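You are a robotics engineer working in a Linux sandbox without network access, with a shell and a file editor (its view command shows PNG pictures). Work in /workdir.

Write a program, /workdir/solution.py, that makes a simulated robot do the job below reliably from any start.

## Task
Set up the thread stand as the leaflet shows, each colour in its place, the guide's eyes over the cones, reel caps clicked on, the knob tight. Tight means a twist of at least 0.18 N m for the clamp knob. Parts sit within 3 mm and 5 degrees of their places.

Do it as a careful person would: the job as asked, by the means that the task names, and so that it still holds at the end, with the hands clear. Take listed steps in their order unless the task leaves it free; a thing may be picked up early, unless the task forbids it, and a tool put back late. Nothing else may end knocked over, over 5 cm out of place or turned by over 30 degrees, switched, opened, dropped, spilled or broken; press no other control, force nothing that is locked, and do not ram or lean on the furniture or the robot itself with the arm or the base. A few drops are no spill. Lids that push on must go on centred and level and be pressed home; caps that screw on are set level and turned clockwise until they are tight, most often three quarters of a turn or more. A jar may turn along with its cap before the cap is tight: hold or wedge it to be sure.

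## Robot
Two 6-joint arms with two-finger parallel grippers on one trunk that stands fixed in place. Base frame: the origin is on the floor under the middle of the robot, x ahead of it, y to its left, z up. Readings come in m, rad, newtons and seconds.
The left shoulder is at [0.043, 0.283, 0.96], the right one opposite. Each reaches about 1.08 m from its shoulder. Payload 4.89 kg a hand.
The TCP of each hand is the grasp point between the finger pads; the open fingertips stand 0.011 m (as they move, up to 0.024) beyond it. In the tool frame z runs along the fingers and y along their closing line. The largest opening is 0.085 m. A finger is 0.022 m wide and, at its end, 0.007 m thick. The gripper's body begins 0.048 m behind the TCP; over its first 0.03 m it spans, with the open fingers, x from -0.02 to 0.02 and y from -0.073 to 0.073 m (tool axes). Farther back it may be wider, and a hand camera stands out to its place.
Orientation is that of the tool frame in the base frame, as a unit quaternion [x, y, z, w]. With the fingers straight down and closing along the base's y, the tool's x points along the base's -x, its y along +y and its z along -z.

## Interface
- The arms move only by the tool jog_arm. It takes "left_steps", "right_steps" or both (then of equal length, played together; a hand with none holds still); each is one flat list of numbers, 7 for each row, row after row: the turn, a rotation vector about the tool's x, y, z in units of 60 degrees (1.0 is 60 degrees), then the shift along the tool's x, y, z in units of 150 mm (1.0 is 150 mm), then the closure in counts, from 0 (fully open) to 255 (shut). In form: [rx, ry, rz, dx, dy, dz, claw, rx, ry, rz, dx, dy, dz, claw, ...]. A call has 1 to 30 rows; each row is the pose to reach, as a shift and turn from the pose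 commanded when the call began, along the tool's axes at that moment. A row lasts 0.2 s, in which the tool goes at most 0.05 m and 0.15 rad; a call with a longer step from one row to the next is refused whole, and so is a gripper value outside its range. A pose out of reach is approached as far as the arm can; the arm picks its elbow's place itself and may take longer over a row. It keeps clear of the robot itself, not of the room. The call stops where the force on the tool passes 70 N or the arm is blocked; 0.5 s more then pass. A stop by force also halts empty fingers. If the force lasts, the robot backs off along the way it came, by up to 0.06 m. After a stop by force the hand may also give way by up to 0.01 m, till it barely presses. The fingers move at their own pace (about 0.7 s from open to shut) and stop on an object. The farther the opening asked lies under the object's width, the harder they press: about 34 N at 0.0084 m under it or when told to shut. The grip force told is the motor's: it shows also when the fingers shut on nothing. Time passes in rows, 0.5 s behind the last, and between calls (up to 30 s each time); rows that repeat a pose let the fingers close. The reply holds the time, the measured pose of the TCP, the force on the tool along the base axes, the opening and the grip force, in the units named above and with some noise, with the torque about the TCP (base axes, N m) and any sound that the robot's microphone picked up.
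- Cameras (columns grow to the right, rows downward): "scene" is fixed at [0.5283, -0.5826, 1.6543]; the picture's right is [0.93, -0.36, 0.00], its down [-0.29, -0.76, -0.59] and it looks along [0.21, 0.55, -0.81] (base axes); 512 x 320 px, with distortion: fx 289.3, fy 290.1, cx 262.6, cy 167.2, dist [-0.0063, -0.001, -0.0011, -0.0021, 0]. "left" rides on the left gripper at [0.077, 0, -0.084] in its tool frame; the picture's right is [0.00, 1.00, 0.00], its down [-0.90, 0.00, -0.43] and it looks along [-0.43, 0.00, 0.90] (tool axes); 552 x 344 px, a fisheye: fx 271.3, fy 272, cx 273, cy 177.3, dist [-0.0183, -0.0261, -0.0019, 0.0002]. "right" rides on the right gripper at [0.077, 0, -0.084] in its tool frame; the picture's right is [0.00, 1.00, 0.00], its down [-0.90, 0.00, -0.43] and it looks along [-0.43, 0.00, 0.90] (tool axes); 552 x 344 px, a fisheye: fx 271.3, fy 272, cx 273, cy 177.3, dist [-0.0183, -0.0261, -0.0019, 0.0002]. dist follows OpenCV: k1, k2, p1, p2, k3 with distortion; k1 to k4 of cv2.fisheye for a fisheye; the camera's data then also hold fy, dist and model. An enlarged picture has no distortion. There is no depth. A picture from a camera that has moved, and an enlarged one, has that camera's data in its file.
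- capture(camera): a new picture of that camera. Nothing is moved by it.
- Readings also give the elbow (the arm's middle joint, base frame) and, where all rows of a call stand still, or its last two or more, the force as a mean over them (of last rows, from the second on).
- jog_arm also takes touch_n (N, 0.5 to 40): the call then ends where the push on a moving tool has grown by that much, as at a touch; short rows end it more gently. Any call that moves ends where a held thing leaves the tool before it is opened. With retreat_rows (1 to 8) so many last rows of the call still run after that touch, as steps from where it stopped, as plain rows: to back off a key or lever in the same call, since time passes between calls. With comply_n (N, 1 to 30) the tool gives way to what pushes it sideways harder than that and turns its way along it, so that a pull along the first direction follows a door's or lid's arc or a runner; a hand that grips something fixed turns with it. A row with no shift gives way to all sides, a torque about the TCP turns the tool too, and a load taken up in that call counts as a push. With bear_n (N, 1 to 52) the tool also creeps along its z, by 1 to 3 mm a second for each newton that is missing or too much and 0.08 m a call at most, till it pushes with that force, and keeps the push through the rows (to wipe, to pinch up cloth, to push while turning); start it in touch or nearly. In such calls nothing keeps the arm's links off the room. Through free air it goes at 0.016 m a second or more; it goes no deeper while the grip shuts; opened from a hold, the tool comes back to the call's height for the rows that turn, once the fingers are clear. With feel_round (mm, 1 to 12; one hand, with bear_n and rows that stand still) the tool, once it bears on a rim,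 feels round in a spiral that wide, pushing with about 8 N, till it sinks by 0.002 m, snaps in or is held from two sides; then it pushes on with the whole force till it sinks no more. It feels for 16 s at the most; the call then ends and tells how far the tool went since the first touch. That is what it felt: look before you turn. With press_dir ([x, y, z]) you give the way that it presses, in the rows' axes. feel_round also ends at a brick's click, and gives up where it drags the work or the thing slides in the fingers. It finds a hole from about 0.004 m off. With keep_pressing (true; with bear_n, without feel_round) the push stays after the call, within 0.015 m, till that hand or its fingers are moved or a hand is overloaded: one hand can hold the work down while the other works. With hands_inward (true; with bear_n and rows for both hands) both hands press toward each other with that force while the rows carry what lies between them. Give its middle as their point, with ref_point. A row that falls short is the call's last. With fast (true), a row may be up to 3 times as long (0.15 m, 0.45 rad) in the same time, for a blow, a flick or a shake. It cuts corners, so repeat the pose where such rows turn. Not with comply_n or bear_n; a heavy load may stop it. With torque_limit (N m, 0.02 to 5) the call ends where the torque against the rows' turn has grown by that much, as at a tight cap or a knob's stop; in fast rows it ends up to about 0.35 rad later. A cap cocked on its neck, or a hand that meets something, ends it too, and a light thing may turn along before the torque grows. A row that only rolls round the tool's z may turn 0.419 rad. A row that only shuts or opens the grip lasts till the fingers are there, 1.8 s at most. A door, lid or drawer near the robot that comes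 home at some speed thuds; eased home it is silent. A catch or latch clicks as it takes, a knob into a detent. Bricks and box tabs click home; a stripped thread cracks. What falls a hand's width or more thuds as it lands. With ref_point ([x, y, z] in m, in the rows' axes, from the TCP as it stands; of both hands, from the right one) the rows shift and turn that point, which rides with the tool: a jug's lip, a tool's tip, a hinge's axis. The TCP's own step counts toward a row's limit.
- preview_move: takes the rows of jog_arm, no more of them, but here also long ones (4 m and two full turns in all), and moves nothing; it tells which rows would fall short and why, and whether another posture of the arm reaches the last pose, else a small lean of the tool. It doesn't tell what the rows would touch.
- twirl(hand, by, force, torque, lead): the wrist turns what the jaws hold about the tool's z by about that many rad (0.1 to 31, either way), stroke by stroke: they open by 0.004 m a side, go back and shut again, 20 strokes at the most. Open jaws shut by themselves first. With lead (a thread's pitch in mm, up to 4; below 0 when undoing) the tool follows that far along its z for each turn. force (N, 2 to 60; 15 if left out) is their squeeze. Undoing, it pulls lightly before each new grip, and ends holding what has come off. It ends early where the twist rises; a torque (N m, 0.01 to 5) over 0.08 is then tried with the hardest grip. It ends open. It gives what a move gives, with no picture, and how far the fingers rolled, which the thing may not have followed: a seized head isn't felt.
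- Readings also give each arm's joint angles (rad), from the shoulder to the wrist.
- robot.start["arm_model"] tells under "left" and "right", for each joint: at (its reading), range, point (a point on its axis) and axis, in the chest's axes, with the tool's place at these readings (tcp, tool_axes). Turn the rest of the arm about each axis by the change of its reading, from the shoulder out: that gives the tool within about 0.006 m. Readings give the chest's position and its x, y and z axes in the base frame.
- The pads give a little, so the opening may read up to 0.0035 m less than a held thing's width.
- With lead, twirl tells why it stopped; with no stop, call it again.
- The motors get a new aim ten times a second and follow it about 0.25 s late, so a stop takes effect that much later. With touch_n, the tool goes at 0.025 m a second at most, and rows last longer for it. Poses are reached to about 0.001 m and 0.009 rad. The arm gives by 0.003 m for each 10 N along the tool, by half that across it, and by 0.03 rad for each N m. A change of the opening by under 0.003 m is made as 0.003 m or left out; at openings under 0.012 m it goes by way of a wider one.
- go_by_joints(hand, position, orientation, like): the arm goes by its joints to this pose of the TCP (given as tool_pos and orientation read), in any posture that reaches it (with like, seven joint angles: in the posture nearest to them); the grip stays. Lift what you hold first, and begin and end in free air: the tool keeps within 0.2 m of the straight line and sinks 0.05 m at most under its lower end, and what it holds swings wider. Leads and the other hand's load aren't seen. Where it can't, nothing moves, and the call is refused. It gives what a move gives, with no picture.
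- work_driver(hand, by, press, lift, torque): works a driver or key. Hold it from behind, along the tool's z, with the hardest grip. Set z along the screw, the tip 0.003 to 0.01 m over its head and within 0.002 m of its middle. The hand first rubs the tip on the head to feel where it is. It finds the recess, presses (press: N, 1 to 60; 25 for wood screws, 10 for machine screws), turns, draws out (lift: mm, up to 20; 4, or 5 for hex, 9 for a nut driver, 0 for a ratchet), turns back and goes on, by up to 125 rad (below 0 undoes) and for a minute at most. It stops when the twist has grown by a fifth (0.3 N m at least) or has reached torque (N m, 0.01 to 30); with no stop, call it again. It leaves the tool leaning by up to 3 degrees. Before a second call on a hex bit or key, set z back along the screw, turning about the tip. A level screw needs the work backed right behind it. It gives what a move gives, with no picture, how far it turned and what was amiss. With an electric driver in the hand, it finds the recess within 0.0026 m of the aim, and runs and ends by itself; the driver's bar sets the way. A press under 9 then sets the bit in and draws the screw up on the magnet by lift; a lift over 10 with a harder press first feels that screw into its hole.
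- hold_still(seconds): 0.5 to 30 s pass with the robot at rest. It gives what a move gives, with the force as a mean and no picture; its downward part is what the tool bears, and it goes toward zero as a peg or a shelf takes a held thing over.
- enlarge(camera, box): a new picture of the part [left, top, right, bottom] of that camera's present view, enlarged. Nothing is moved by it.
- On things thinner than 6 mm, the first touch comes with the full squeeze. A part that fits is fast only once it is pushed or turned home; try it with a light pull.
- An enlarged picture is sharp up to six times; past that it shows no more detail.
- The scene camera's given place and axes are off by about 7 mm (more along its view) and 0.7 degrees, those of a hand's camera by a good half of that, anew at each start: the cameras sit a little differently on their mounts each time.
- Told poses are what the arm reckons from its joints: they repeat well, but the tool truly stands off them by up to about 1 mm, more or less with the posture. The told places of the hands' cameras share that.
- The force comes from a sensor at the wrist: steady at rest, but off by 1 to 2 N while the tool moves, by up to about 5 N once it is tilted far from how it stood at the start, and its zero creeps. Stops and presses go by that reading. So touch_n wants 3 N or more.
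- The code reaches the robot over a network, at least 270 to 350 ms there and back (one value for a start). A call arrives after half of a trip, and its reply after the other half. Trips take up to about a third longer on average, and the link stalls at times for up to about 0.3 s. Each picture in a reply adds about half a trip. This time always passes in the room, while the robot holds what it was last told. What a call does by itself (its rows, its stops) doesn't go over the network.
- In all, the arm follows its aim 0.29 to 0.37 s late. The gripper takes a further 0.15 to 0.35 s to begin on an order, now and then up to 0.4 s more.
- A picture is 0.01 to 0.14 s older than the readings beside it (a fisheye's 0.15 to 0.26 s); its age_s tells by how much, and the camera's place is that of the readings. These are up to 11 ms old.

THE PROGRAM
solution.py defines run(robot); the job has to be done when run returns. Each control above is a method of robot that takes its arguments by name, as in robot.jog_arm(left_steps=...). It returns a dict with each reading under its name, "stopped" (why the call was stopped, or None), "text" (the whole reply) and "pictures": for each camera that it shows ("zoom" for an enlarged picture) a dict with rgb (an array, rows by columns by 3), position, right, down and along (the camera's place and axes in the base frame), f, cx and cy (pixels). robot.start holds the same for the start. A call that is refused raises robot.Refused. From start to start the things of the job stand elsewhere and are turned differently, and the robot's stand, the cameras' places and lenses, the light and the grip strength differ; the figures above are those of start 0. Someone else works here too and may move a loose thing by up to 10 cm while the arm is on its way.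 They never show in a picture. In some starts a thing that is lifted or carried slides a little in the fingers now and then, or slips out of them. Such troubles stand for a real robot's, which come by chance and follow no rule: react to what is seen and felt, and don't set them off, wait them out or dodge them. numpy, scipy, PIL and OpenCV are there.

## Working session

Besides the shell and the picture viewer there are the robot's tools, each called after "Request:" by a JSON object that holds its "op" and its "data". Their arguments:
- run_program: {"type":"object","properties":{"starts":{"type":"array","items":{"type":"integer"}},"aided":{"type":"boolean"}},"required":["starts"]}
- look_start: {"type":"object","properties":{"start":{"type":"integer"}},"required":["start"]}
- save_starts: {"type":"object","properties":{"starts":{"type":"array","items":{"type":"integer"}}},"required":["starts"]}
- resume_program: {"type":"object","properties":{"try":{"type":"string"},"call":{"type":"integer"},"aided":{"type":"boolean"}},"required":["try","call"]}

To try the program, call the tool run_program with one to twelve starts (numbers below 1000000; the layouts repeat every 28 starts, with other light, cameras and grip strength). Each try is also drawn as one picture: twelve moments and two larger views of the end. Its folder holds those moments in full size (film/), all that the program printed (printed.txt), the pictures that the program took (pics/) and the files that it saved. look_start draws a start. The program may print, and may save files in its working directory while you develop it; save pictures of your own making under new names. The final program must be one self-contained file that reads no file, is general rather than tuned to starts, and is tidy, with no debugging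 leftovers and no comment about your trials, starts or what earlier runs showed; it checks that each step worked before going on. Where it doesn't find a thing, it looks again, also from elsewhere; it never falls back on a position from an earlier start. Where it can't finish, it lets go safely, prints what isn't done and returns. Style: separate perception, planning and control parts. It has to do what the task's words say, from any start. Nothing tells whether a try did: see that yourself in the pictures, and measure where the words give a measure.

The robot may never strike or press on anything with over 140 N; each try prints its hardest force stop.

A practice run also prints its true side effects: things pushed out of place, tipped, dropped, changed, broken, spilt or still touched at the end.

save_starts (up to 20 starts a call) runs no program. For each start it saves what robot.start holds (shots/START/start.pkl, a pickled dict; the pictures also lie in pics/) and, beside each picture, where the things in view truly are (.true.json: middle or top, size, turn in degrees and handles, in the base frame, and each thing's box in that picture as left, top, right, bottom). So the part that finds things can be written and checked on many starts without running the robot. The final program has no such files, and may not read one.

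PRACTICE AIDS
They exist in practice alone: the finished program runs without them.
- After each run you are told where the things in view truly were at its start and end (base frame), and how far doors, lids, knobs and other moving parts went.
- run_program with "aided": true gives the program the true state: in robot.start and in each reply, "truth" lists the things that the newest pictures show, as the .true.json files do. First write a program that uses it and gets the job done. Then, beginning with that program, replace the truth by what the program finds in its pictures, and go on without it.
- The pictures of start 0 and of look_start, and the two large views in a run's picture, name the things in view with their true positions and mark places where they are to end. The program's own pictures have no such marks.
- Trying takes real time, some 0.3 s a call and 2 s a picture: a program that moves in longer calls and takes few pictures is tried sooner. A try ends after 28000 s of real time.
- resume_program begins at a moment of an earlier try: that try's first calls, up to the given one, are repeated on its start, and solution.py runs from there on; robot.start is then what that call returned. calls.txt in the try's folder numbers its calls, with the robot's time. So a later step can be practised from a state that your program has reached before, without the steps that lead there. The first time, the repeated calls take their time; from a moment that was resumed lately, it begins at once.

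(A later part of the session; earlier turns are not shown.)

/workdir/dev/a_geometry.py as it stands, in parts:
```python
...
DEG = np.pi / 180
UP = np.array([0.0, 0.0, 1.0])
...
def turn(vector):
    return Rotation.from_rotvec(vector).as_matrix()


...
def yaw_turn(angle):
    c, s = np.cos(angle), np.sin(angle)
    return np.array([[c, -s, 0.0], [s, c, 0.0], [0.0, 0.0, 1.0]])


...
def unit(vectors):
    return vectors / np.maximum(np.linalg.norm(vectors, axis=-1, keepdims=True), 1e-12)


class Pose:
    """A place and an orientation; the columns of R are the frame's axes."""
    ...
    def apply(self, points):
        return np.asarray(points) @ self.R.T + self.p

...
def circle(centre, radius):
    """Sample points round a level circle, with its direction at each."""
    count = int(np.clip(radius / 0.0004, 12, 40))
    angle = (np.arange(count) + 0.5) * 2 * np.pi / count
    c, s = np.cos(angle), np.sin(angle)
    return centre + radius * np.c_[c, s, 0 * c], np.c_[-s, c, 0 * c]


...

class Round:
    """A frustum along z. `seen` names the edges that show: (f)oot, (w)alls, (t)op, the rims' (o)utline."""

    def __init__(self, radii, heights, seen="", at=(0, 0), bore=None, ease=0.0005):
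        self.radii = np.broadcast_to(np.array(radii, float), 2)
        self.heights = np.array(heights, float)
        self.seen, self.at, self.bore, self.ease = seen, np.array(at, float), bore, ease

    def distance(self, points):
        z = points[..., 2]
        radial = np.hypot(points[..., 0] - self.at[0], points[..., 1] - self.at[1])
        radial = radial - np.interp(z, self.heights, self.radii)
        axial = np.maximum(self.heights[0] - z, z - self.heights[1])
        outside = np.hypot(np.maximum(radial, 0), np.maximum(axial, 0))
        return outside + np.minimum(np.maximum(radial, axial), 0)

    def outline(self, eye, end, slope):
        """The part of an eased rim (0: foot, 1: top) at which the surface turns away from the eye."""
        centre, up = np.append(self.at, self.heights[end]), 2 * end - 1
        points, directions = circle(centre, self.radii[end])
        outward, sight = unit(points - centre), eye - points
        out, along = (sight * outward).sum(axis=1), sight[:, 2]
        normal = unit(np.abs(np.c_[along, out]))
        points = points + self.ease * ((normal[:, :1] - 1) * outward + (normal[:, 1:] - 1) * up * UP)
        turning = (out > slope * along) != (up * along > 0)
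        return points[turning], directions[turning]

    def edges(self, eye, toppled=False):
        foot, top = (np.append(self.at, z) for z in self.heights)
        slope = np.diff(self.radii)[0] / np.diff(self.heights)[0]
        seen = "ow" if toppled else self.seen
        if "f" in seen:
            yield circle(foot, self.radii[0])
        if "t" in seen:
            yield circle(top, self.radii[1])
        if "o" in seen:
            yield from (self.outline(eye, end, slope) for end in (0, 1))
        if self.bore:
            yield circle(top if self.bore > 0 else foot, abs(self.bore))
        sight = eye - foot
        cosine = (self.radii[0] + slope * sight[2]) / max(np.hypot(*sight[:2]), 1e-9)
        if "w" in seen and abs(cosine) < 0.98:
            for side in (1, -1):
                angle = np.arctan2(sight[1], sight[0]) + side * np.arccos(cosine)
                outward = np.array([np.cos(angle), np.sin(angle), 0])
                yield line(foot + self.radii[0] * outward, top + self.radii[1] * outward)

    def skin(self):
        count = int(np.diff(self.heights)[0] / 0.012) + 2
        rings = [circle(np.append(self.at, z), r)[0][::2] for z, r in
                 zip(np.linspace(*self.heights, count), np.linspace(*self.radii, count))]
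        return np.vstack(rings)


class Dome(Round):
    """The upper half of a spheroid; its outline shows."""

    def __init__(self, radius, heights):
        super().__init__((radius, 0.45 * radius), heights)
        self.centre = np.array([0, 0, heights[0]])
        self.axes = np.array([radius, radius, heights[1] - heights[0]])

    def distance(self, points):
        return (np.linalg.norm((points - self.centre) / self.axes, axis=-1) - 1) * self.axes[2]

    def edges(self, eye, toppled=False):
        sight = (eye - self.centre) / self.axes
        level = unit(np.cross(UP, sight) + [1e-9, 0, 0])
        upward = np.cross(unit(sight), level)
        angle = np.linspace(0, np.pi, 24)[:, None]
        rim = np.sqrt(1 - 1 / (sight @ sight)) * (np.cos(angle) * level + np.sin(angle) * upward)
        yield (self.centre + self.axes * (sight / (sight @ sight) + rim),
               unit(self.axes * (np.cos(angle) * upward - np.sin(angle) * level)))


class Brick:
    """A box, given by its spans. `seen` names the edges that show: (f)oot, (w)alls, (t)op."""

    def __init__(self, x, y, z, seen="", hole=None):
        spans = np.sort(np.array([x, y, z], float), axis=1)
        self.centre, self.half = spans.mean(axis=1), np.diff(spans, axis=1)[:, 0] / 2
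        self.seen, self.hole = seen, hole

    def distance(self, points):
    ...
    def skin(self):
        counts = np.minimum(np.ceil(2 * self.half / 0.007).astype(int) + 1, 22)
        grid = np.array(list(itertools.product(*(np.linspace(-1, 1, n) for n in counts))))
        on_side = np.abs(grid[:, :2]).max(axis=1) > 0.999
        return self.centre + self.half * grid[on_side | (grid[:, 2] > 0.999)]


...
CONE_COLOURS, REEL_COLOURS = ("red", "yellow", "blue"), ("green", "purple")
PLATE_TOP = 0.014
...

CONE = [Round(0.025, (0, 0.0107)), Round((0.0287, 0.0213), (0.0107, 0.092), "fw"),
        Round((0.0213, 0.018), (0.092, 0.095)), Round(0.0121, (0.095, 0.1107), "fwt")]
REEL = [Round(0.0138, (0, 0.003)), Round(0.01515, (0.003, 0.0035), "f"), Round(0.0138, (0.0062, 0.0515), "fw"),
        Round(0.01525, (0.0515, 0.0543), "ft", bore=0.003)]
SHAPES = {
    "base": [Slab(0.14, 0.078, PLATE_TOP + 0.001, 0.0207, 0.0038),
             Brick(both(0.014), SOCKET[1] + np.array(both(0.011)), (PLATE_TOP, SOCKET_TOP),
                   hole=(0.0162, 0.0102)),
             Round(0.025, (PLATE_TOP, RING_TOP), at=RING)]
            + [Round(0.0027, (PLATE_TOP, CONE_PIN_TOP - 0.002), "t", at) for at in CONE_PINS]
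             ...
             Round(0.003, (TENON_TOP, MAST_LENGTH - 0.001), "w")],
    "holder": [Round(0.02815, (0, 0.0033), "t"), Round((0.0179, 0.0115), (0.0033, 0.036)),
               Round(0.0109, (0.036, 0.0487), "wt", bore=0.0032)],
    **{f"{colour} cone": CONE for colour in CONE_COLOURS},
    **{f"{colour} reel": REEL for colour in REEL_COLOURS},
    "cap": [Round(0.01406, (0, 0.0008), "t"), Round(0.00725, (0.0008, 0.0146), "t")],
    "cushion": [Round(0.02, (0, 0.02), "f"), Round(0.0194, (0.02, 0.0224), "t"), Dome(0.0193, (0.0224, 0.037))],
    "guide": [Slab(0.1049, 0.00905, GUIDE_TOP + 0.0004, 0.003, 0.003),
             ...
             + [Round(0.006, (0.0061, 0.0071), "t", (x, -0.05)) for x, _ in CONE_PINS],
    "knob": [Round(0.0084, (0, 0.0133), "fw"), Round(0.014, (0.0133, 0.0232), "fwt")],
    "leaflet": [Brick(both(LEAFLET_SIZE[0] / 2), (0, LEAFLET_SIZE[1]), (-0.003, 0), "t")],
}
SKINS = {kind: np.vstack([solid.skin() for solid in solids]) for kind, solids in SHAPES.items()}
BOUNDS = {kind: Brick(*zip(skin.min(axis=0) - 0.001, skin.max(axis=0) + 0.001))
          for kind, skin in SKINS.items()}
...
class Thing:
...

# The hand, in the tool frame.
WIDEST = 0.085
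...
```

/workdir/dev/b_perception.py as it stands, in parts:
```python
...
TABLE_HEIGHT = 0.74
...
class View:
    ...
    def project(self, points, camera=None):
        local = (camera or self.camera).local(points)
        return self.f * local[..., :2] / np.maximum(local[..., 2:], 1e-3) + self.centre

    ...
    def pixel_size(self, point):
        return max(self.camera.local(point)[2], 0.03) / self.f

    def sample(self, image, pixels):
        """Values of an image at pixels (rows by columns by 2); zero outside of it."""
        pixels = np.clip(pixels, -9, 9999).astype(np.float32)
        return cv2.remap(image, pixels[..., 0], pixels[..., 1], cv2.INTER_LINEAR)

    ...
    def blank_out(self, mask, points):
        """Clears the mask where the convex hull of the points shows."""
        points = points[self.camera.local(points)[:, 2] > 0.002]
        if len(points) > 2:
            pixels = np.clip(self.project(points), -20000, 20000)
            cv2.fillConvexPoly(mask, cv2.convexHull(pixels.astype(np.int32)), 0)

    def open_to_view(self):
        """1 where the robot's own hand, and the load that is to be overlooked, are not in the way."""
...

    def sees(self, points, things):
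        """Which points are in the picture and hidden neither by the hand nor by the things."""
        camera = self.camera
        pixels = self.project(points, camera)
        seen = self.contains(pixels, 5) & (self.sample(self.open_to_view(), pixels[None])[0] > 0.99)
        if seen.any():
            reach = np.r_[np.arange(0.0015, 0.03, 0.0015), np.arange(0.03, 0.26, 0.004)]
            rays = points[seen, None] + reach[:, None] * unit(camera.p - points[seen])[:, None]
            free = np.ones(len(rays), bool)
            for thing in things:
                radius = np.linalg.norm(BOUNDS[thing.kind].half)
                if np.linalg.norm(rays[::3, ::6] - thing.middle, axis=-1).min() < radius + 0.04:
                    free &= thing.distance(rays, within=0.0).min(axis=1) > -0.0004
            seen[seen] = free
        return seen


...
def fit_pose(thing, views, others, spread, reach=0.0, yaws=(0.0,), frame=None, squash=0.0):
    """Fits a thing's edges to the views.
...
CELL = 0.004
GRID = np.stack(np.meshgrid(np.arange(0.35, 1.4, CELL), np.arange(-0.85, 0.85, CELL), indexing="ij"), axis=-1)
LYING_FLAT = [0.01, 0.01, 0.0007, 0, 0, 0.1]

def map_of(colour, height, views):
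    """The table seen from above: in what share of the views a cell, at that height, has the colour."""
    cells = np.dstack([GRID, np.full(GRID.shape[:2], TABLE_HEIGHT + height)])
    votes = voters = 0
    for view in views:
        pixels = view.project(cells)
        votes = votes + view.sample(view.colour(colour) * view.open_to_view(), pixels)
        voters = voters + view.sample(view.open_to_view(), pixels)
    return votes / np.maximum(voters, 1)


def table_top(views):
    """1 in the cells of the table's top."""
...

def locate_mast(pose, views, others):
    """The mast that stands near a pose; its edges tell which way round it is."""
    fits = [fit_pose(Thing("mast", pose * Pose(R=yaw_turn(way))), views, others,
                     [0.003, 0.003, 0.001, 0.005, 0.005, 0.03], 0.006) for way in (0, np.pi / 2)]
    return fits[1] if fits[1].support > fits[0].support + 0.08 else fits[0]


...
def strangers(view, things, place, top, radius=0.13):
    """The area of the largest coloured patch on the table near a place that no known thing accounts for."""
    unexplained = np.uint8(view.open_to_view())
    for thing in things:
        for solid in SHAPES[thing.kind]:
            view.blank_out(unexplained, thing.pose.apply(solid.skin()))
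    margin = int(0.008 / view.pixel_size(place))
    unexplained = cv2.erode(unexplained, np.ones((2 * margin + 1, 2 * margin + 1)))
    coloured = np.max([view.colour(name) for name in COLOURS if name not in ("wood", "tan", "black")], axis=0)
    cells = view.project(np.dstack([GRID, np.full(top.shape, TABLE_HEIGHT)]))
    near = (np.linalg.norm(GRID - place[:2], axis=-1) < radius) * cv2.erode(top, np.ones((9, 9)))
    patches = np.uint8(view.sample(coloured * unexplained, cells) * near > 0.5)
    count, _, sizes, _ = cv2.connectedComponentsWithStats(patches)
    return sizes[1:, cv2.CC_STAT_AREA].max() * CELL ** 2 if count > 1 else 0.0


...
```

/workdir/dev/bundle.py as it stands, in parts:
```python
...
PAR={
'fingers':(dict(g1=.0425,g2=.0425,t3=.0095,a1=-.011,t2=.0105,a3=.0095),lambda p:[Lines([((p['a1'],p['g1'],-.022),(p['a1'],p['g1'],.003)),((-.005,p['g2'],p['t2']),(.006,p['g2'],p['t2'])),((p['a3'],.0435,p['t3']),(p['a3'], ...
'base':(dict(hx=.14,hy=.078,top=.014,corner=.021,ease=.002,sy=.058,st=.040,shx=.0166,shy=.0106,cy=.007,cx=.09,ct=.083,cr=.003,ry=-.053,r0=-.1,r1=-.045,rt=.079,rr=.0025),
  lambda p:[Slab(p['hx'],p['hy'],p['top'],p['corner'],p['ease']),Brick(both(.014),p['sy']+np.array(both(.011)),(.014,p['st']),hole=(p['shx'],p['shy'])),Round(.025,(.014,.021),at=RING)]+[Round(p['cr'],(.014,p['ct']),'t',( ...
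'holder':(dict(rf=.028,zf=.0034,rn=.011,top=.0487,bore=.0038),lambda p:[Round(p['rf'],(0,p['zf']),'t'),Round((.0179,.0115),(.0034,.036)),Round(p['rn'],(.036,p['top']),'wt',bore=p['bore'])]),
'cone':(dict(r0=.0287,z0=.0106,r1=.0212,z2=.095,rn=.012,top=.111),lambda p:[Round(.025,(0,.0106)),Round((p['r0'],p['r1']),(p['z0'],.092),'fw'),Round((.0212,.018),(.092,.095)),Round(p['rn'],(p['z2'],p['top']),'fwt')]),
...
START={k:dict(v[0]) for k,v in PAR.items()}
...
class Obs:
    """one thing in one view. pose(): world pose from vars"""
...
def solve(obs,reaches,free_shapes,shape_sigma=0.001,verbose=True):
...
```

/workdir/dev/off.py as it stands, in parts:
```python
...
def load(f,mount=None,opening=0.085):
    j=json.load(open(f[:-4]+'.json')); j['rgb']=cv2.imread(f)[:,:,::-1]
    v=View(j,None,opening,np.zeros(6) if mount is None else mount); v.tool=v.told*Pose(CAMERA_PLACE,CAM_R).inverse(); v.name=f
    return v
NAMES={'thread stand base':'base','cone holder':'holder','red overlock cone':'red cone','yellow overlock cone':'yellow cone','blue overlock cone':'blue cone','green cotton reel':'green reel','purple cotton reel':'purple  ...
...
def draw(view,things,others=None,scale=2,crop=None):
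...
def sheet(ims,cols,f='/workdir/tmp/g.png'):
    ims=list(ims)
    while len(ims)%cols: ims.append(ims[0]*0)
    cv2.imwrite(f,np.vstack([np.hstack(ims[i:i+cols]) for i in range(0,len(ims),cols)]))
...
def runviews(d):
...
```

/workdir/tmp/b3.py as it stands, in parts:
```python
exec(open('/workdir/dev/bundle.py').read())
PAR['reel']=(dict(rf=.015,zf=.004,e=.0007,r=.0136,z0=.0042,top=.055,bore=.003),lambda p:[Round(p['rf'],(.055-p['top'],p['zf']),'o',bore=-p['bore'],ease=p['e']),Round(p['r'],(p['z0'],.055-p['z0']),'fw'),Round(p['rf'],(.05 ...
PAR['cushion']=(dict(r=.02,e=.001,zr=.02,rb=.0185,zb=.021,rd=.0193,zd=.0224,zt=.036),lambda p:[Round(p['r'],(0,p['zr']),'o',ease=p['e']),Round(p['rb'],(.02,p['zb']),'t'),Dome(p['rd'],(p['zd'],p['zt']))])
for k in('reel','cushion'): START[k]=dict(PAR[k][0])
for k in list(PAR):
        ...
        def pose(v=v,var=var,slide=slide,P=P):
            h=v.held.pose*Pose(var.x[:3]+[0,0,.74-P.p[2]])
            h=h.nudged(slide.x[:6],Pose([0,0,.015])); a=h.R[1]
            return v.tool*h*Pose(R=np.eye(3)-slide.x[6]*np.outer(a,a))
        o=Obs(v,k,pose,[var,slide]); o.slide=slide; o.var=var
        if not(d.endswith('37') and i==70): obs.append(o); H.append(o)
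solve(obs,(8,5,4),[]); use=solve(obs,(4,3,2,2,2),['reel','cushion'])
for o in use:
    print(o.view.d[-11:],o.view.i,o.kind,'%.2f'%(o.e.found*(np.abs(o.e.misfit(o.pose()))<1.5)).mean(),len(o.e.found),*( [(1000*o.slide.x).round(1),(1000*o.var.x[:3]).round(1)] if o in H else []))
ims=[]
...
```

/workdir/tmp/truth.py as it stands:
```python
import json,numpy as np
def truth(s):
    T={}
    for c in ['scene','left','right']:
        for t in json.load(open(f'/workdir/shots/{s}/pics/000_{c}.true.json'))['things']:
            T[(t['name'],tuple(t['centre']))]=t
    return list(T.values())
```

View /workdir/tmp/g.png

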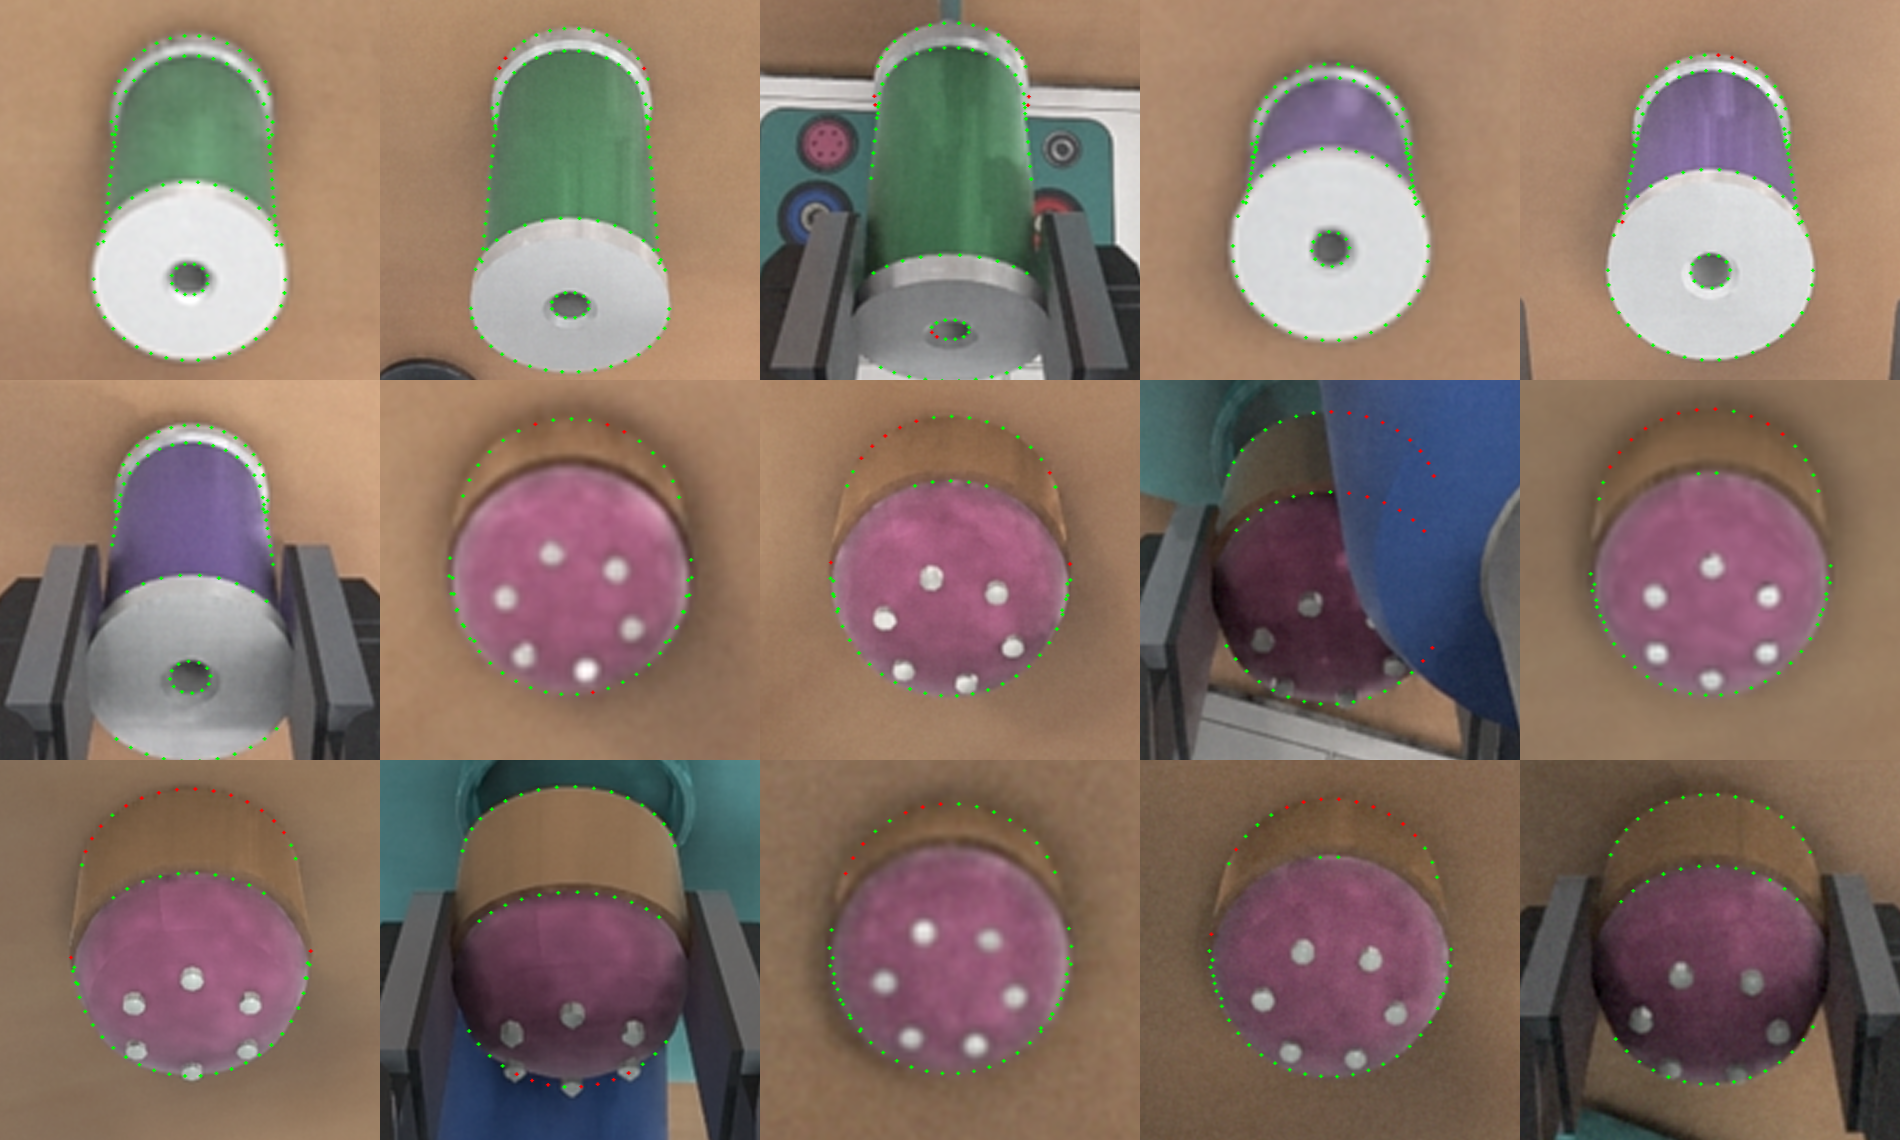

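```bash
cd /workdir && python - <<'E'
A='dev/a_geometry.py'
s=open(A).read()
a=s.index('class Dome(Round):'); b=s.index('class Brick:')
s=s[:a]+'''class Dome(Round):
    """A spheroid with its middle and its top at these heights; its outline shows."""

    def __init__(self, radius, heights):
        super().__init__((radius, 0.45 * radius), heights)
        self.centre = np.array([0, 0, heights[0]])
        self.axes = np.array([radius, radius, heights[1] - heights[0]])

    def distance(self, points):
        return (np.linalg.norm((points - self.centre) / self.axes, axis=-1) - 1) * self.axes[2]

    def edges(self, eye, toppled=False):
        sight = (eye - self.centre) / self.axes
        level = unit(np.cross(UP, sight) + [1e-9, 0, 0])
        upward = np.cross(unit(sight), level)
        angle = np.arange(40)[:, None] * 9 * DEG
        rim = np.sqrt(1 - 1 / (sight @ sight)) * (np.cos(angle) * level + np.sin(angle) * upward)
        points = self.axes * (sight / (sight @ sight) + rim)
        shown = points[:, 2] > -0.003
        yield self.centre + points[shown], unit(self.axes * (np.cos(angle) * upward - np.sin(angle) * level))[shown]


'''+s[b:]
open(A,'w').write(s)
s=open('tmp/b3.py').read()
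a=s.index("PAR['reel']"); b=s.index("for k in('reel','cushion'): START")
s=s[:a]+'''PAR['reel']=(dict(rf=.015,zb=0.,r=.0138,z0=.005,rt=.015,z1=.051,top=.055,bore=.003,zh=.054),lambda p:[Round(p['rf'],(p['zb'],.004),'o',ease=0),Round(p['r'],(p['z0'],.051),'fw'),Round(p['rt'],(p['z1'],p['top']),'o',ease=0),Round(p['bore'],(.053,p['zh']),'t')])
PAR['cushion']=(dict(r=.02,z0=0.,rb=.0181,zb=.0205,rd=.0193,zd=.0235,zt=.036),lambda p:[Round(p['r'],(p['z0'],.02),'f'),Round(p['rb'],(.02,p['zb']),'t'),Dome(p['rd'],(p['zd'],p['zt']))])
'''+s[b:]
s=s.replace("o=Obs(v,k,pose,[var,slide]);","o=Obs(v,k,pose,[var,slide],lambda v=v:v.things);").replace("solve(obs,(4,3,2,2,2),['reel','cushion'])","solve(obs,(4,3,2,2,2),['reel','cushion'],0.0003)").replace("for o in use:\n    print","for o in [o for o in use if o in H or 'cush' in o.kind]:\n    print")
open('tmp/b3.py','w').write(s)
E
python tmp/b3.py
```

```text
reach 8 obs 56 median|r| 0.408
reach 5 obs 56 median|r| 0.386
reach 4 obs 56 median|r| 0.384
reach 4 obs 56 median|r| 0.253
reach 3 obs 56 median|r| 0.249
reach 2 obs 56 median|r| 0.242
reach 2 obs 56 median|r| 0.241
reach 2 obs 56 median|r| 0.239
reel rf=14.94(0.04) zb=-0.08(0.18) r=13.89(0.03) z0=5.57(0.15) rt=14.96(0.03) z1=50.47(0.12) top=54.69(0.10) bore=2.87(0.03) zh=53.59(0.10)
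cushion r=20.30(0.07) z0=-0.58(0.20) rb=18.59(0.07) zb=20.85(0.18) rd=18.94(0.04) zd=23.62(0.19) zt=37.06(0.18)
015_start29 32 green reel 0.93 87 [ 0.1 -0.3 -0.1  0.4  4.9  0.   9.9] [ 0.  0. -0.]
015_start29 36 purple reel 0.99 87 [ 0.2 -0.3  0.2 -0.5 -1.5  0.   1.8] [ 0.  -0.2 -0.1]
015_start29 39 purple reel 0.94 80 [ 0.1 -0.4 -0.  -1.5  2.7  0.   9. ] [ 0.4 -0.4 -0.1]
015_start29 50 cushion 0.92 80
015_start29 51 cushion 0.88 69
015_start29 52 cushion 0.93 28 [-0.  -0.2 -0.2  0.1 -0.3  0.  -5.6] [-0.6  0.5  0.1]
015_start32 42 green reel 0.97 87 [ 0.4 -0.4  0.1  0.3  3.8  0.   4.7] [-0.5  0.2 -0.1]
015_start32 46 purple reel 0.95 87 [  0.8  -0.1   0.3   0.3   2.8   0.  -10.5] [-0.4 -0.1 -0.1]
015_start32 57 cushion 0.83 71
015_start32 58 cushion 0.80 67
015_start32 59 cushion 0.98 45 [-0.2 -0.2 -0.1 -0.1 -0.3  0.  10.2] [-0.5  0.2  0. ]
015_start37 47 green reel 0.97 88 [0.3 0.1 0.1 0.8 1.2 0.  1.8] [ 0.  -0.1  0. ]
015_start37 51 purple reel 1.00 79 [-0.   0.4 -0.4 -1.5 -0.2  0.  12.6] [ 0.3 -0.1  0.1]
015_start37 54 purple reel 0.96 85 [0.2 0.  0.  1.3 2.3 0.  3.7] [-0. -0. -0.]
015_start37 65 cushion 0.87 80
015_start37 66 cushion 0.82 73
015_start37 67 cushion 1.00 45 [ 0.  -0.4 -0.3 -0.1 -0.1  0.   2.7] [-0.7  0.   0.1]
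015_start37 68 cushion 0.85 76
015_start37 69 cushion 0.87 67
/016_start0 12 cushion 0.89 79
/016_start0 13 cushion 0.87 71
/016_start0 14 cushion 0.93 46 [-0.4  0.2 -0.4  0.7  1.4  0.   6. ] [-0.7 -0.   0.1]
/016_start0 23 green reel 0.99 89 [ 0.4  0.1  0.1 -2.5  3.6  0.   5. ] [-0.  -0.   0.1]
/016_start2 12 cushion 0.86 78
/016_start2 13 cushion 0.77 69
/016_start2 14 cushion 0.93 45 [ 0.3  0.2  0.1  0.5 -2.1  0.  10.2] [-1.1  0.  -0. ]
/016_start2 23 green reel 0.94 79 [-0.1  0.   0.2  1.3  1.7  0.  15.7] [ 0.1 -0.  -0.2]
/016_start7 12 cushion 0.84 77
/016_start7 13 cushion 0.78 69
/016_start7 14 cushion 0.98 43 [-0.2  0.5 -0.1 -0.1 -1.4  0.  17.6] [-1.1 -0.  -0. ]
/012_start0 34 green reel 0.94 88 [  0.2  -0.5  -0.4   1.6   4.2   0.  -15. ] [-0.2 -0.   0.1]
/012_start0 37 purple reel 0.97 86 [ -0.2  -0.6  -0.6   1.3   5.1   0.  -16.1] [ 0.1 -0.1  0.1]
/012_start0 45 cushion 0.81 69
/012_start0 46 cushion 0.87 47 [ 0.3 -0.5 -0.2 -0.5  1.3  0.  -5.7] [-0.2 -0.   0.2]
```

```bash
cd /workdir && python - <<'E'
def sub(f,a,b,n=1):
    s=open(f).read(); assert s.count(a)>=1,(f,a); open(f,'w').write(s.replace(a,b,n))
A='dev/a_geometry.py'; B='dev/b_perception.py'
s=open(A).read()
a=s.index('class Round:'); b=s.index('    def distance(self, points):\n        z = points')
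s=s[:a]+'''class Round:
    """A frustum along z. `seen` names the edges that show: (f)oot, (w)alls, (t)op, the rims' (o)utline.

    `bores` are the radii and heights of the mouths of its holes.
    """

    def __init__(self, radii, heights, seen="", at=(0, 0), bores=()):
        self.radii = np.broadcast_to(np.array(radii, float), 2)
        self.heights = np.array(heights, float)
        self.seen, self.at, self.bores = seen, np.array(at, float), bores

'''+s[b:]
a=s.index('    def outline(self, eye, end, slope):'); b=s.index('        sight = eye - foot')
s=s[:a]+'''    def edges(self, eye, toppled=False):
        foot, top = (np.append(self.at, z) for z in self.heights)
        slope = np.diff(self.radii)[0] / np.diff(self.heights)[0]
        seen = "ow" if toppled else self.seen
        for key, centre, radius, up in zip("ft", (foot, top), self.radii, (-1, 1)):
            points, directions = circle(centre, radius)
            if key in seen:
                yield points, directions
            elif "o" in seen:
                wall_shows = ((eye - points) * (unit(points - centre) - slope * UP)).sum(axis=1) > 0
                outline = wall_shows != (up * (eye[2] - centre[2]) > 0)
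                yield points[outline], directions[outline]
        for radius, height in self.bores:
            yield circle(np.append(self.at, height), radius)
'''+s[b:]
open(A,'w').write(s)
sub(A,'''CONE = [Round(0.025, (0, 0.0107)), Round(''','''CONE = [Round(0.029, (0, 0.004)), Round(0.024, (0.004, 0.0107)), Round(''')
s=open(A).read()
a=s.index('REEL = ['); b=s.index('SHAPES = {')
s=s[:a]+'''REEL = [Round(0.01494, (0, 0.0045), "o", bores=[(0.0029, 0.0014)]), Round(0.0139, (0.0055, 0.0505), "fw"),
        Round(0.01496, (0.0505, 0.0547), "o", bores=[(0.0029, 0.0536)])]
'''+s[b:]
open(A,'w').write(s)
sub(A,'''    "holder": [Round(0.02815, (0, 0.0033), "t"), Round((0.0179, 0.0115), (0.0033, 0.036)),
               Round(0.0109, (0.036, 0.0487), "wt", bore=0.0032)],''','''    "holder": [Round(0.02815, (0, 0.0033), "t", bores=[(0.0032, 0.001)]), Round((0.0179, 0.0115), (0.0033, 0.036)),
               Round(0.0109, (0.036, 0.0487), "wt", bores=[(0.0032, 0.0487)])],''')
sub(A,'''    "cap": [Round(0.01406, (0, 0.0008), "t"), Round''','''    "cap": [Round(0.01406, (0, 0.0008), "t", bores=[(0.0022, 0)]), Round''')
sub(A,'''[Round(0.02, (0, 0.02), "f"), Round(0.0194, (0.02, 0.0224), "t"), Dome(0.0193, (0.0224, 0.037))]''','''[Round(0.0203, (-0.0005, 0.02), "f"), Round(0.0186, (0.02, 0.0209), "t"), Dome(0.019, (0.0236, 0.037))]''')
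sub(A,'''[Round(0.0084, (0, 0.0133), "fw"), Round(0.014''','''[Round(0.0084, (0, 0.0133), "fw", bores=[(0.003, 0)]), Round(0.014''')
sub(A,'''SKINS = {kind''','''# The tilts (degrees) at which a part that has fallen over comes to rest.
RESTING_TILTS = {"mast": (90,), "holder": (111, 180), "cushion": (90,), "cap": (117, 180), "knob": (67, 90, 180),
                 **{f"{colour} cone": (96,) for colour in CONE_COLOURS},
                 **{f"{colour} reel": (90,) for colour in REEL_COLOURS}}
SKINS = {kind''')
sub(A,'''# The hand, in the tool frame.''','''def resting(kind, axes, point, over, floor):
    """The pose of a part that is turned so and lies on the floor, with that point of it over a place."""
    return Pose([*(over[:2] - (axes @ point)[:2]), floor - (SKINS[kind] @ axes[2]).min()], axes)


# The hand, in the tool frame.''')

sub(B,'''    def sees(self, points, things):''','''    def unexplained(self, things, margin):
        """1 where neither the hand nor, within so many pixels, one of the things shows."""
        mask = np.uint8(self.open_to_view())
        for thing in things:
            for solid in SHAPES[thing.kind]:
                self.blank_out(mask, thing.pose.apply(solid.skin()))
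        return np.float32(cv2.erode(mask, np.ones((2 * margin + 1, 2 * margin + 1))))

    def sees(self, points, things):''')
sub(B,'''    unexplained = np.uint8(view.open_to_view())
    for thing in things:
        for solid in SHAPES[thing.kind]:
            view.blank_out(unexplained, thing.pose.apply(solid.skin()))
    margin = int(0.008 / view.pixel_size(place))
    unexplained = cv2.erode(unexplained, np.ones((2 * margin + 1, 2 * margin + 1)))
''','''    unexplained = view.unexplained(things, int(0.008 / view.pixel_size(place)))
''')
sub(B,'''def map_of(colour, height, views):
    """The table seen from above: in what share of the views a cell, at that height, has the colour."""''','''def map_of(colour, height, views, known=()):
    """The table seen from above: in what share of the views a cell, at that height, has the colour."""''')
sub(B,'''        pixels = view.project(cells)
        votes = votes + view.sample(view.colour(colour) * view.open_to_view(), pixels)
        voters = voters + view.sample(view.open_to_view(), pixels)
''','''        pixels, free = view.project(cells), view.unexplained(known, 2) if known else view.open_to_view()
        votes = votes + view.sample(view.colour(colour) * free, pixels)
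        voters = voters + view.sample(free, pixels)
''')
sub(B,'''def locate_mast(pose''','''# How a part that has fallen over shows: its colour, the middle of that along its axis, its height and its area.
FALLEN = {"mast": ("white", 0.1, 0.008, 0.003), "guide": ("white", 0.007, 0.01, 0.004),
          "holder": ("white", 0.016, 0.018, 0.0018), "cushion": ("pink", 0.027, 0.022, 0.0006),
          "cap": ("black", 0.005, 0.008, 0.0004), "knob": ("black", 0.014, 0.012, 0.0005),
          **{f"{colour} cone": (colour, 0.05, 0.028, 0.004) for colour in CONE_COLOURS},
          **{f"{colour} reel": (colour, 0.0275, 0.016, 0.001) for colour in REEL_COLOURS}}


def traces(kind, views, known, region):
    """Patches that may be such a part, however it lies, likeliest first: poses whose x runs along them."""
    colour, _, height, area = FALLEN[kind]
    shown = map_of(colour, height, views, [thing for thing in known if thing.kind != "base"]) * region
    count, labels = cv2.connectedComponents(cv2.morphologyEx(np.uint8(shown > 0.55), cv2.MORPH_OPEN, np.ones((2, 2))))
    ranked = []
    for label in range(1, count):
        cells = GRID[labels == label] - CELL / 2
        mismatch = abs(np.log(len(cells) * CELL ** 2 / area))
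        if mismatch < 1.7:
            x, y = np.linalg.eigh(np.cov(cells.T))[1][:, 1]
            ranked.append((mismatch, Pose([*cells.mean(axis=0), TABLE_HEIGHT + height], yaw_turn(np.arctan2(y, x)))))
    return [pose for _, pose in sorted(ranked, key=lambda pair: pair[0])]


def resting_ways(kind, heading):
    """The ways in which a part may be turned that lies along a heading, or any way if it is not long."""
    long = kind.endswith(("cone", "mast", "guide"))
    yaws = heading + np.arange(0, 360, 180 if long else 20) * DEG
    ways = [yaw_turn(yaw) for yaw in yaws[:{"guide": 2, "mast": 0}.get(kind, 1)]]
    for tilt in RESTING_TILTS.get(kind, ()):
        rolls = (0, np.pi / 2) if kind == "mast" else (0,)
        ways += [yaw_turn(yaw) @ turn([0, tilt * DEG, 0]) @ yaw_turn(roll)
                 for yaw in yaws[:1 if tilt == 180 else None] for roll in rolls]
    return ways


def locate_fallen(kind, trace, views, others):
    """Fits a part at a trace in each way that it may lie, on the table or on the base; gives the best fit."""
    on_base = any(thing.kind == "base" and thing.distance(np.array([[*trace.p[:2], TABLE_HEIGHT + 0.007]]))[0] < 0
                  for thing in others)
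    fits = []
    for axes in resting_ways(kind, trace.yaw):
        thing = Thing(kind, resting(kind, axes, FALLEN[kind][1] * UP, trace.p, TABLE_HEIGHT + on_base * PLATE_TOP))
        turns = kind == "guide" or 0.1 < thing.pose.tilt < 3
        fits.append(fit_pose(thing, views, others, LYING_FLAT[:5] + [0.1 * turns], 0.016,
                             np.arange(-3, 4) * 3 * DEG if turns else (0.0,), Pose(trace.p)))
    note("   ways", sorted([(round(f.support, 2), f.count, round(f.pose.tilt / DEG)) for f in fits])[::-1][:6])  # DEV
    best = max(fits, key=lambda fit: fit.support * fit.count ** 0.15)
    if best.support > 0.85:
        return best
    propped = fit_pose(Thing(kind, best.pose), views, others, [0.005] * 3 + [0.1] * 3, frame=Pose(trace.p))
    return propped if propped.support > best.support + 0.08 else best


def locate_mast(pose''')
E
cat > tmp/t20.py <<'E'
exec(open('/workdir/dev/off.py').read())
note=print
ims=[]; store={}
for s in (0,2,7):
    d=f'runs/016_start{s}'; V=runviews(d); TT=pickle.load(open(d+'/truths.pkl','rb')); T=TT[-1][2]
    n=[x[1] for x in TT if x[0]=='overview'][0]; over=V[n-4:n]; top=table_top(V[:4])
    known=[t for t in V[-1].things]
    close={}
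    for l in open(d+'/log.txt'):
        if l.startswith('close'): w=l.split(); close.setdefault(NAMES[' '.join(w[1:-1])],[]).append(V[int(w[-1])])
    # things dropped upright
    for t in T:
        k=NAMES.get(t['name'])
        if k and k!='base' and t['tilt']<8 and t['centre'][2]>.7 and not any(np.linalg.norm(x.middle-t['centre'])<.02 and x.kind==k for x in known):
            P=Pose([*t['centre'][:2],.74],yaw_turn(t['yaw']*DEG)); known.append(Thing(k,P*Pose([0,.0235*(k=='guide'),0])))
    found={}
    for rnd in (0,1):
      for k in sorted(close,key=lambda k:k in('mast','guide','holder')):
        t=[t for t in T if NAMES.get(t['name'])==k and t['tilt']>=8][0]; c=np.array(t['centre'])
        oth=known+[f for kk,f in found.items() if kk!=k]
        tr=traces(k,over,oth,top); ds=[np.linalg.norm(x.p[:2]-c[:2]) for x in tr]
        if not tr or min(ds)>.04: print(s,k,'NO TRACE',np.round(ds,3)); continue
        t0=time.time(); note=print if rnd else (lambda *a:0)
        fit=locate_fallen(k,tr[int(np.argmin(ds))],close[k][:2],oth); th=Thing(k,fit.pose); found[k]=th
        if rnd:
            print(s,k,'traces',len(tr),'rank',np.argmin(ds),'d %.0f'%(1e3*min(ds)),'sup %.2f n %d'%(fit.support,fit.count),'tilt %.0f/%d'%(fit.pose.tilt/DEG,t['tilt']),'err',(1e3*(th.middle-c)).round(1),'%.1fs'%(time.time()-t0))
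            v=close[k][0]; im=draw(v,[th],oth,1); u=v.project(c).astype(int); h=int(max(np.linalg.norm(BOUNDS[k].half)/v.pixel_size(c),45))
            im=cv2.copyMakeBorder(im,300,300,300,300,0)[u[1]+300-h:u[1]+300+h,u[0]+300-h:u[0]+300+h]; ims.append(cv2.resize(im,(300,300),interpolation=cv2.INTER_CUBIC))
    store[s]=[(t.kind,t.pose.p,t.pose.R) for t in known+list(found.values())]
pickle.dump(store,open('tmp/fallen.pkl','wb'))
sheet(ims,5)
E
python tmp/t20.py
```

```text
   ways [(np.float32(0.67), 385, 96), (np.float32(0.34), 350, 96), (np.float32(0.24), 252, 0)]
0 red cone traces 1 rank 0 d 4 sup 0.67 n 385 tilt 96/96 err [-0.7  0.5  0.1] 0.5s
   ways [(np.float32(0.98), 238, 90), (np.float32(0.98), 238, 90), (np.float32(0.97), 239, 90), (np.float32(0.94), 237, 90), (np.float32(0.94), 237, 90), (np.float32(0.93), 236, 90)]
0 green reel traces 1 rank 0 d 4 sup 0.98 n 238 tilt 90/90 err [-0.   0.3 -1.1] 2.8s
   ways [(np.float32(0.94), 164, 90), (np.float32(0.93), 163, 90), (np.float32(0.92), 167, 90), (np.float32(0.91), 166, 90), (np.float32(0.49), 167, 90), (np.float32(0.49), 166, 90)]
0 cushion traces 1 rank 0 d 8 sup 0.94 n 164 tilt 90/90 err [-1.8 -1.1 -1.5] 2.5s
   ways [(np.float32(0.7), 158, 117), (np.float32(0.69), 158, 117), (np.float32(0.69), 158, 117), (np.float32(0.68), 158, 117), (np.float32(0.68), 158, 117), (np.float32(0.65), 144, 117)]
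0 cap traces 5 rank 0 d 1 sup 0.70 n 158 tilt 117/117 err [-0.7  0.2 -0.9] 2.2s
   ways [(np.float32(0.85), 133, 67), (np.float32(0.85), 132, 67), (np.float32(0.84), 131, 67), (np.float32(0.62), 148, 90), (np.float32(0.61), 148, 90), (np.float32(0.61), 147, 90)]
0 knob traces 4 rank 1 d 3 sup 0.85 n 133 tilt 67/67 err [-1.1  0.3 -1.1] 3.2s
   ways [(np.float32(0.91), 290, 90), (np.float32(0.66), 276, 90), (np.float32(0.54), 291, 90), (np.float32(0.48), 275, 90)]
0 mast traces 2 rank 0 d 6 sup 0.91 n 290 tilt 90/90 err [ 0.  -0.3 -1.1] 0.5s
   ways [(np.float32(0.8), 220, 0), (np.float32(0.63), 234, 0)]
0 guide traces 2 rank 0 d 24 sup 1.00 n 220 tilt 7/173 err [-1.3 -0.3 -0.1] 0.3s
   ways [(np.float32(0.98), 254, 90), (np.float32(0.97), 243, 90), (np.float32(0.95), 243, 90), (np.float32(0.91), 255, 90), (np.float32(0.9), 247, 90), (np.float32(0.83), 256, 90)]
2 green reel traces 1 rank 0 d 3 sup 0.98 n 254 tilt 90/90 err [-0.2  0.4 -0.9] 3.0s
   ways [(np.float32(0.9), 176, 90), (np.float32(0.9), 176, 90), (np.float32(0.9), 173, 90), (np.float32(0.89), 177, 90), (np.float32(0.46), 185, 90), (np.float32(0.46), 184, 90)]
2 cushion traces 1 rank 0 d 9 sup 0.90 n 176 tilt 90/90 err [-1.6 -0.3 -1. ] 2.4s
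   ways [(np.float32(0.84), 156, 180), (np.float32(0.58), 106, 67), (np.float32(0.58), 105, 67), (np.float32(0.57), 112, 67), (np.float32(0.55), 125, 0), (np.float32(0.55), 109, 67)]
2 knob traces 9 rank 0 d 3 sup 0.84 n 156 tilt 180/180 err [-0.5  0.1 -0.2] 3.0s
   ways [(np.float32(0.91), 194, 111), (np.float32(0.9), 198, 111), (np.float32(0.9), 194, 111), (np.float32(0.37), 199, 111), (np.float32(0.37), 199, 111), (np.float32(0.33), 195, 111)]
2 holder traces 3 rank 0 d 9 sup 0.91 n 194 tilt 111/111 err [-1.9  0.1 -0.1] 2.8s
   ways [(np.float32(0.78), 267, 90), (np.float32(0.57), 287, 90), (np.float32(0.48), 280, 90), (np.float32(0.47), 267, 90)]
2 mast traces 1 rank 0 d 5 sup 0.89 n 267 tilt 90/90 err [-0.5  0.2 -0.1] 0.6s
   ways [(np.float32(0.72), 408, 96), (np.float32(0.38), 380, 96), (np.float32(0.2), 251, 0)]
7 red cone traces 1 rank 0 d 9 sup 0.72 n 408 tilt 96/96 err [-0.3  0.6 -0.1] 0.4s
   ways [(np.float32(0.87), 179, 90), (np.float32(0.85), 180, 90), (np.float32(0.85), 178, 90), (np.float32(0.53), 184, 90), (np.float32(0.49), 148, 0), (np.float32(0.45), 173, 90)]
7 cushion traces 1 rank 0 d 14 sup 0.87 n 179 tilt 90/90 err [ 0.  -1.1  0.6] 2.0s
   ways [(np.float32(0.8), 274, 90), (np.float32(0.57), 288, 90), (np.float32(0.53), 275, 90), (np.float32(0.47), 288, 90)]
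7 mast traces 2 rank 0 d 7 sup 0.88 n 275 tilt 90/90 err [ 0.2 -0.8 -0.4] 0.5s
```

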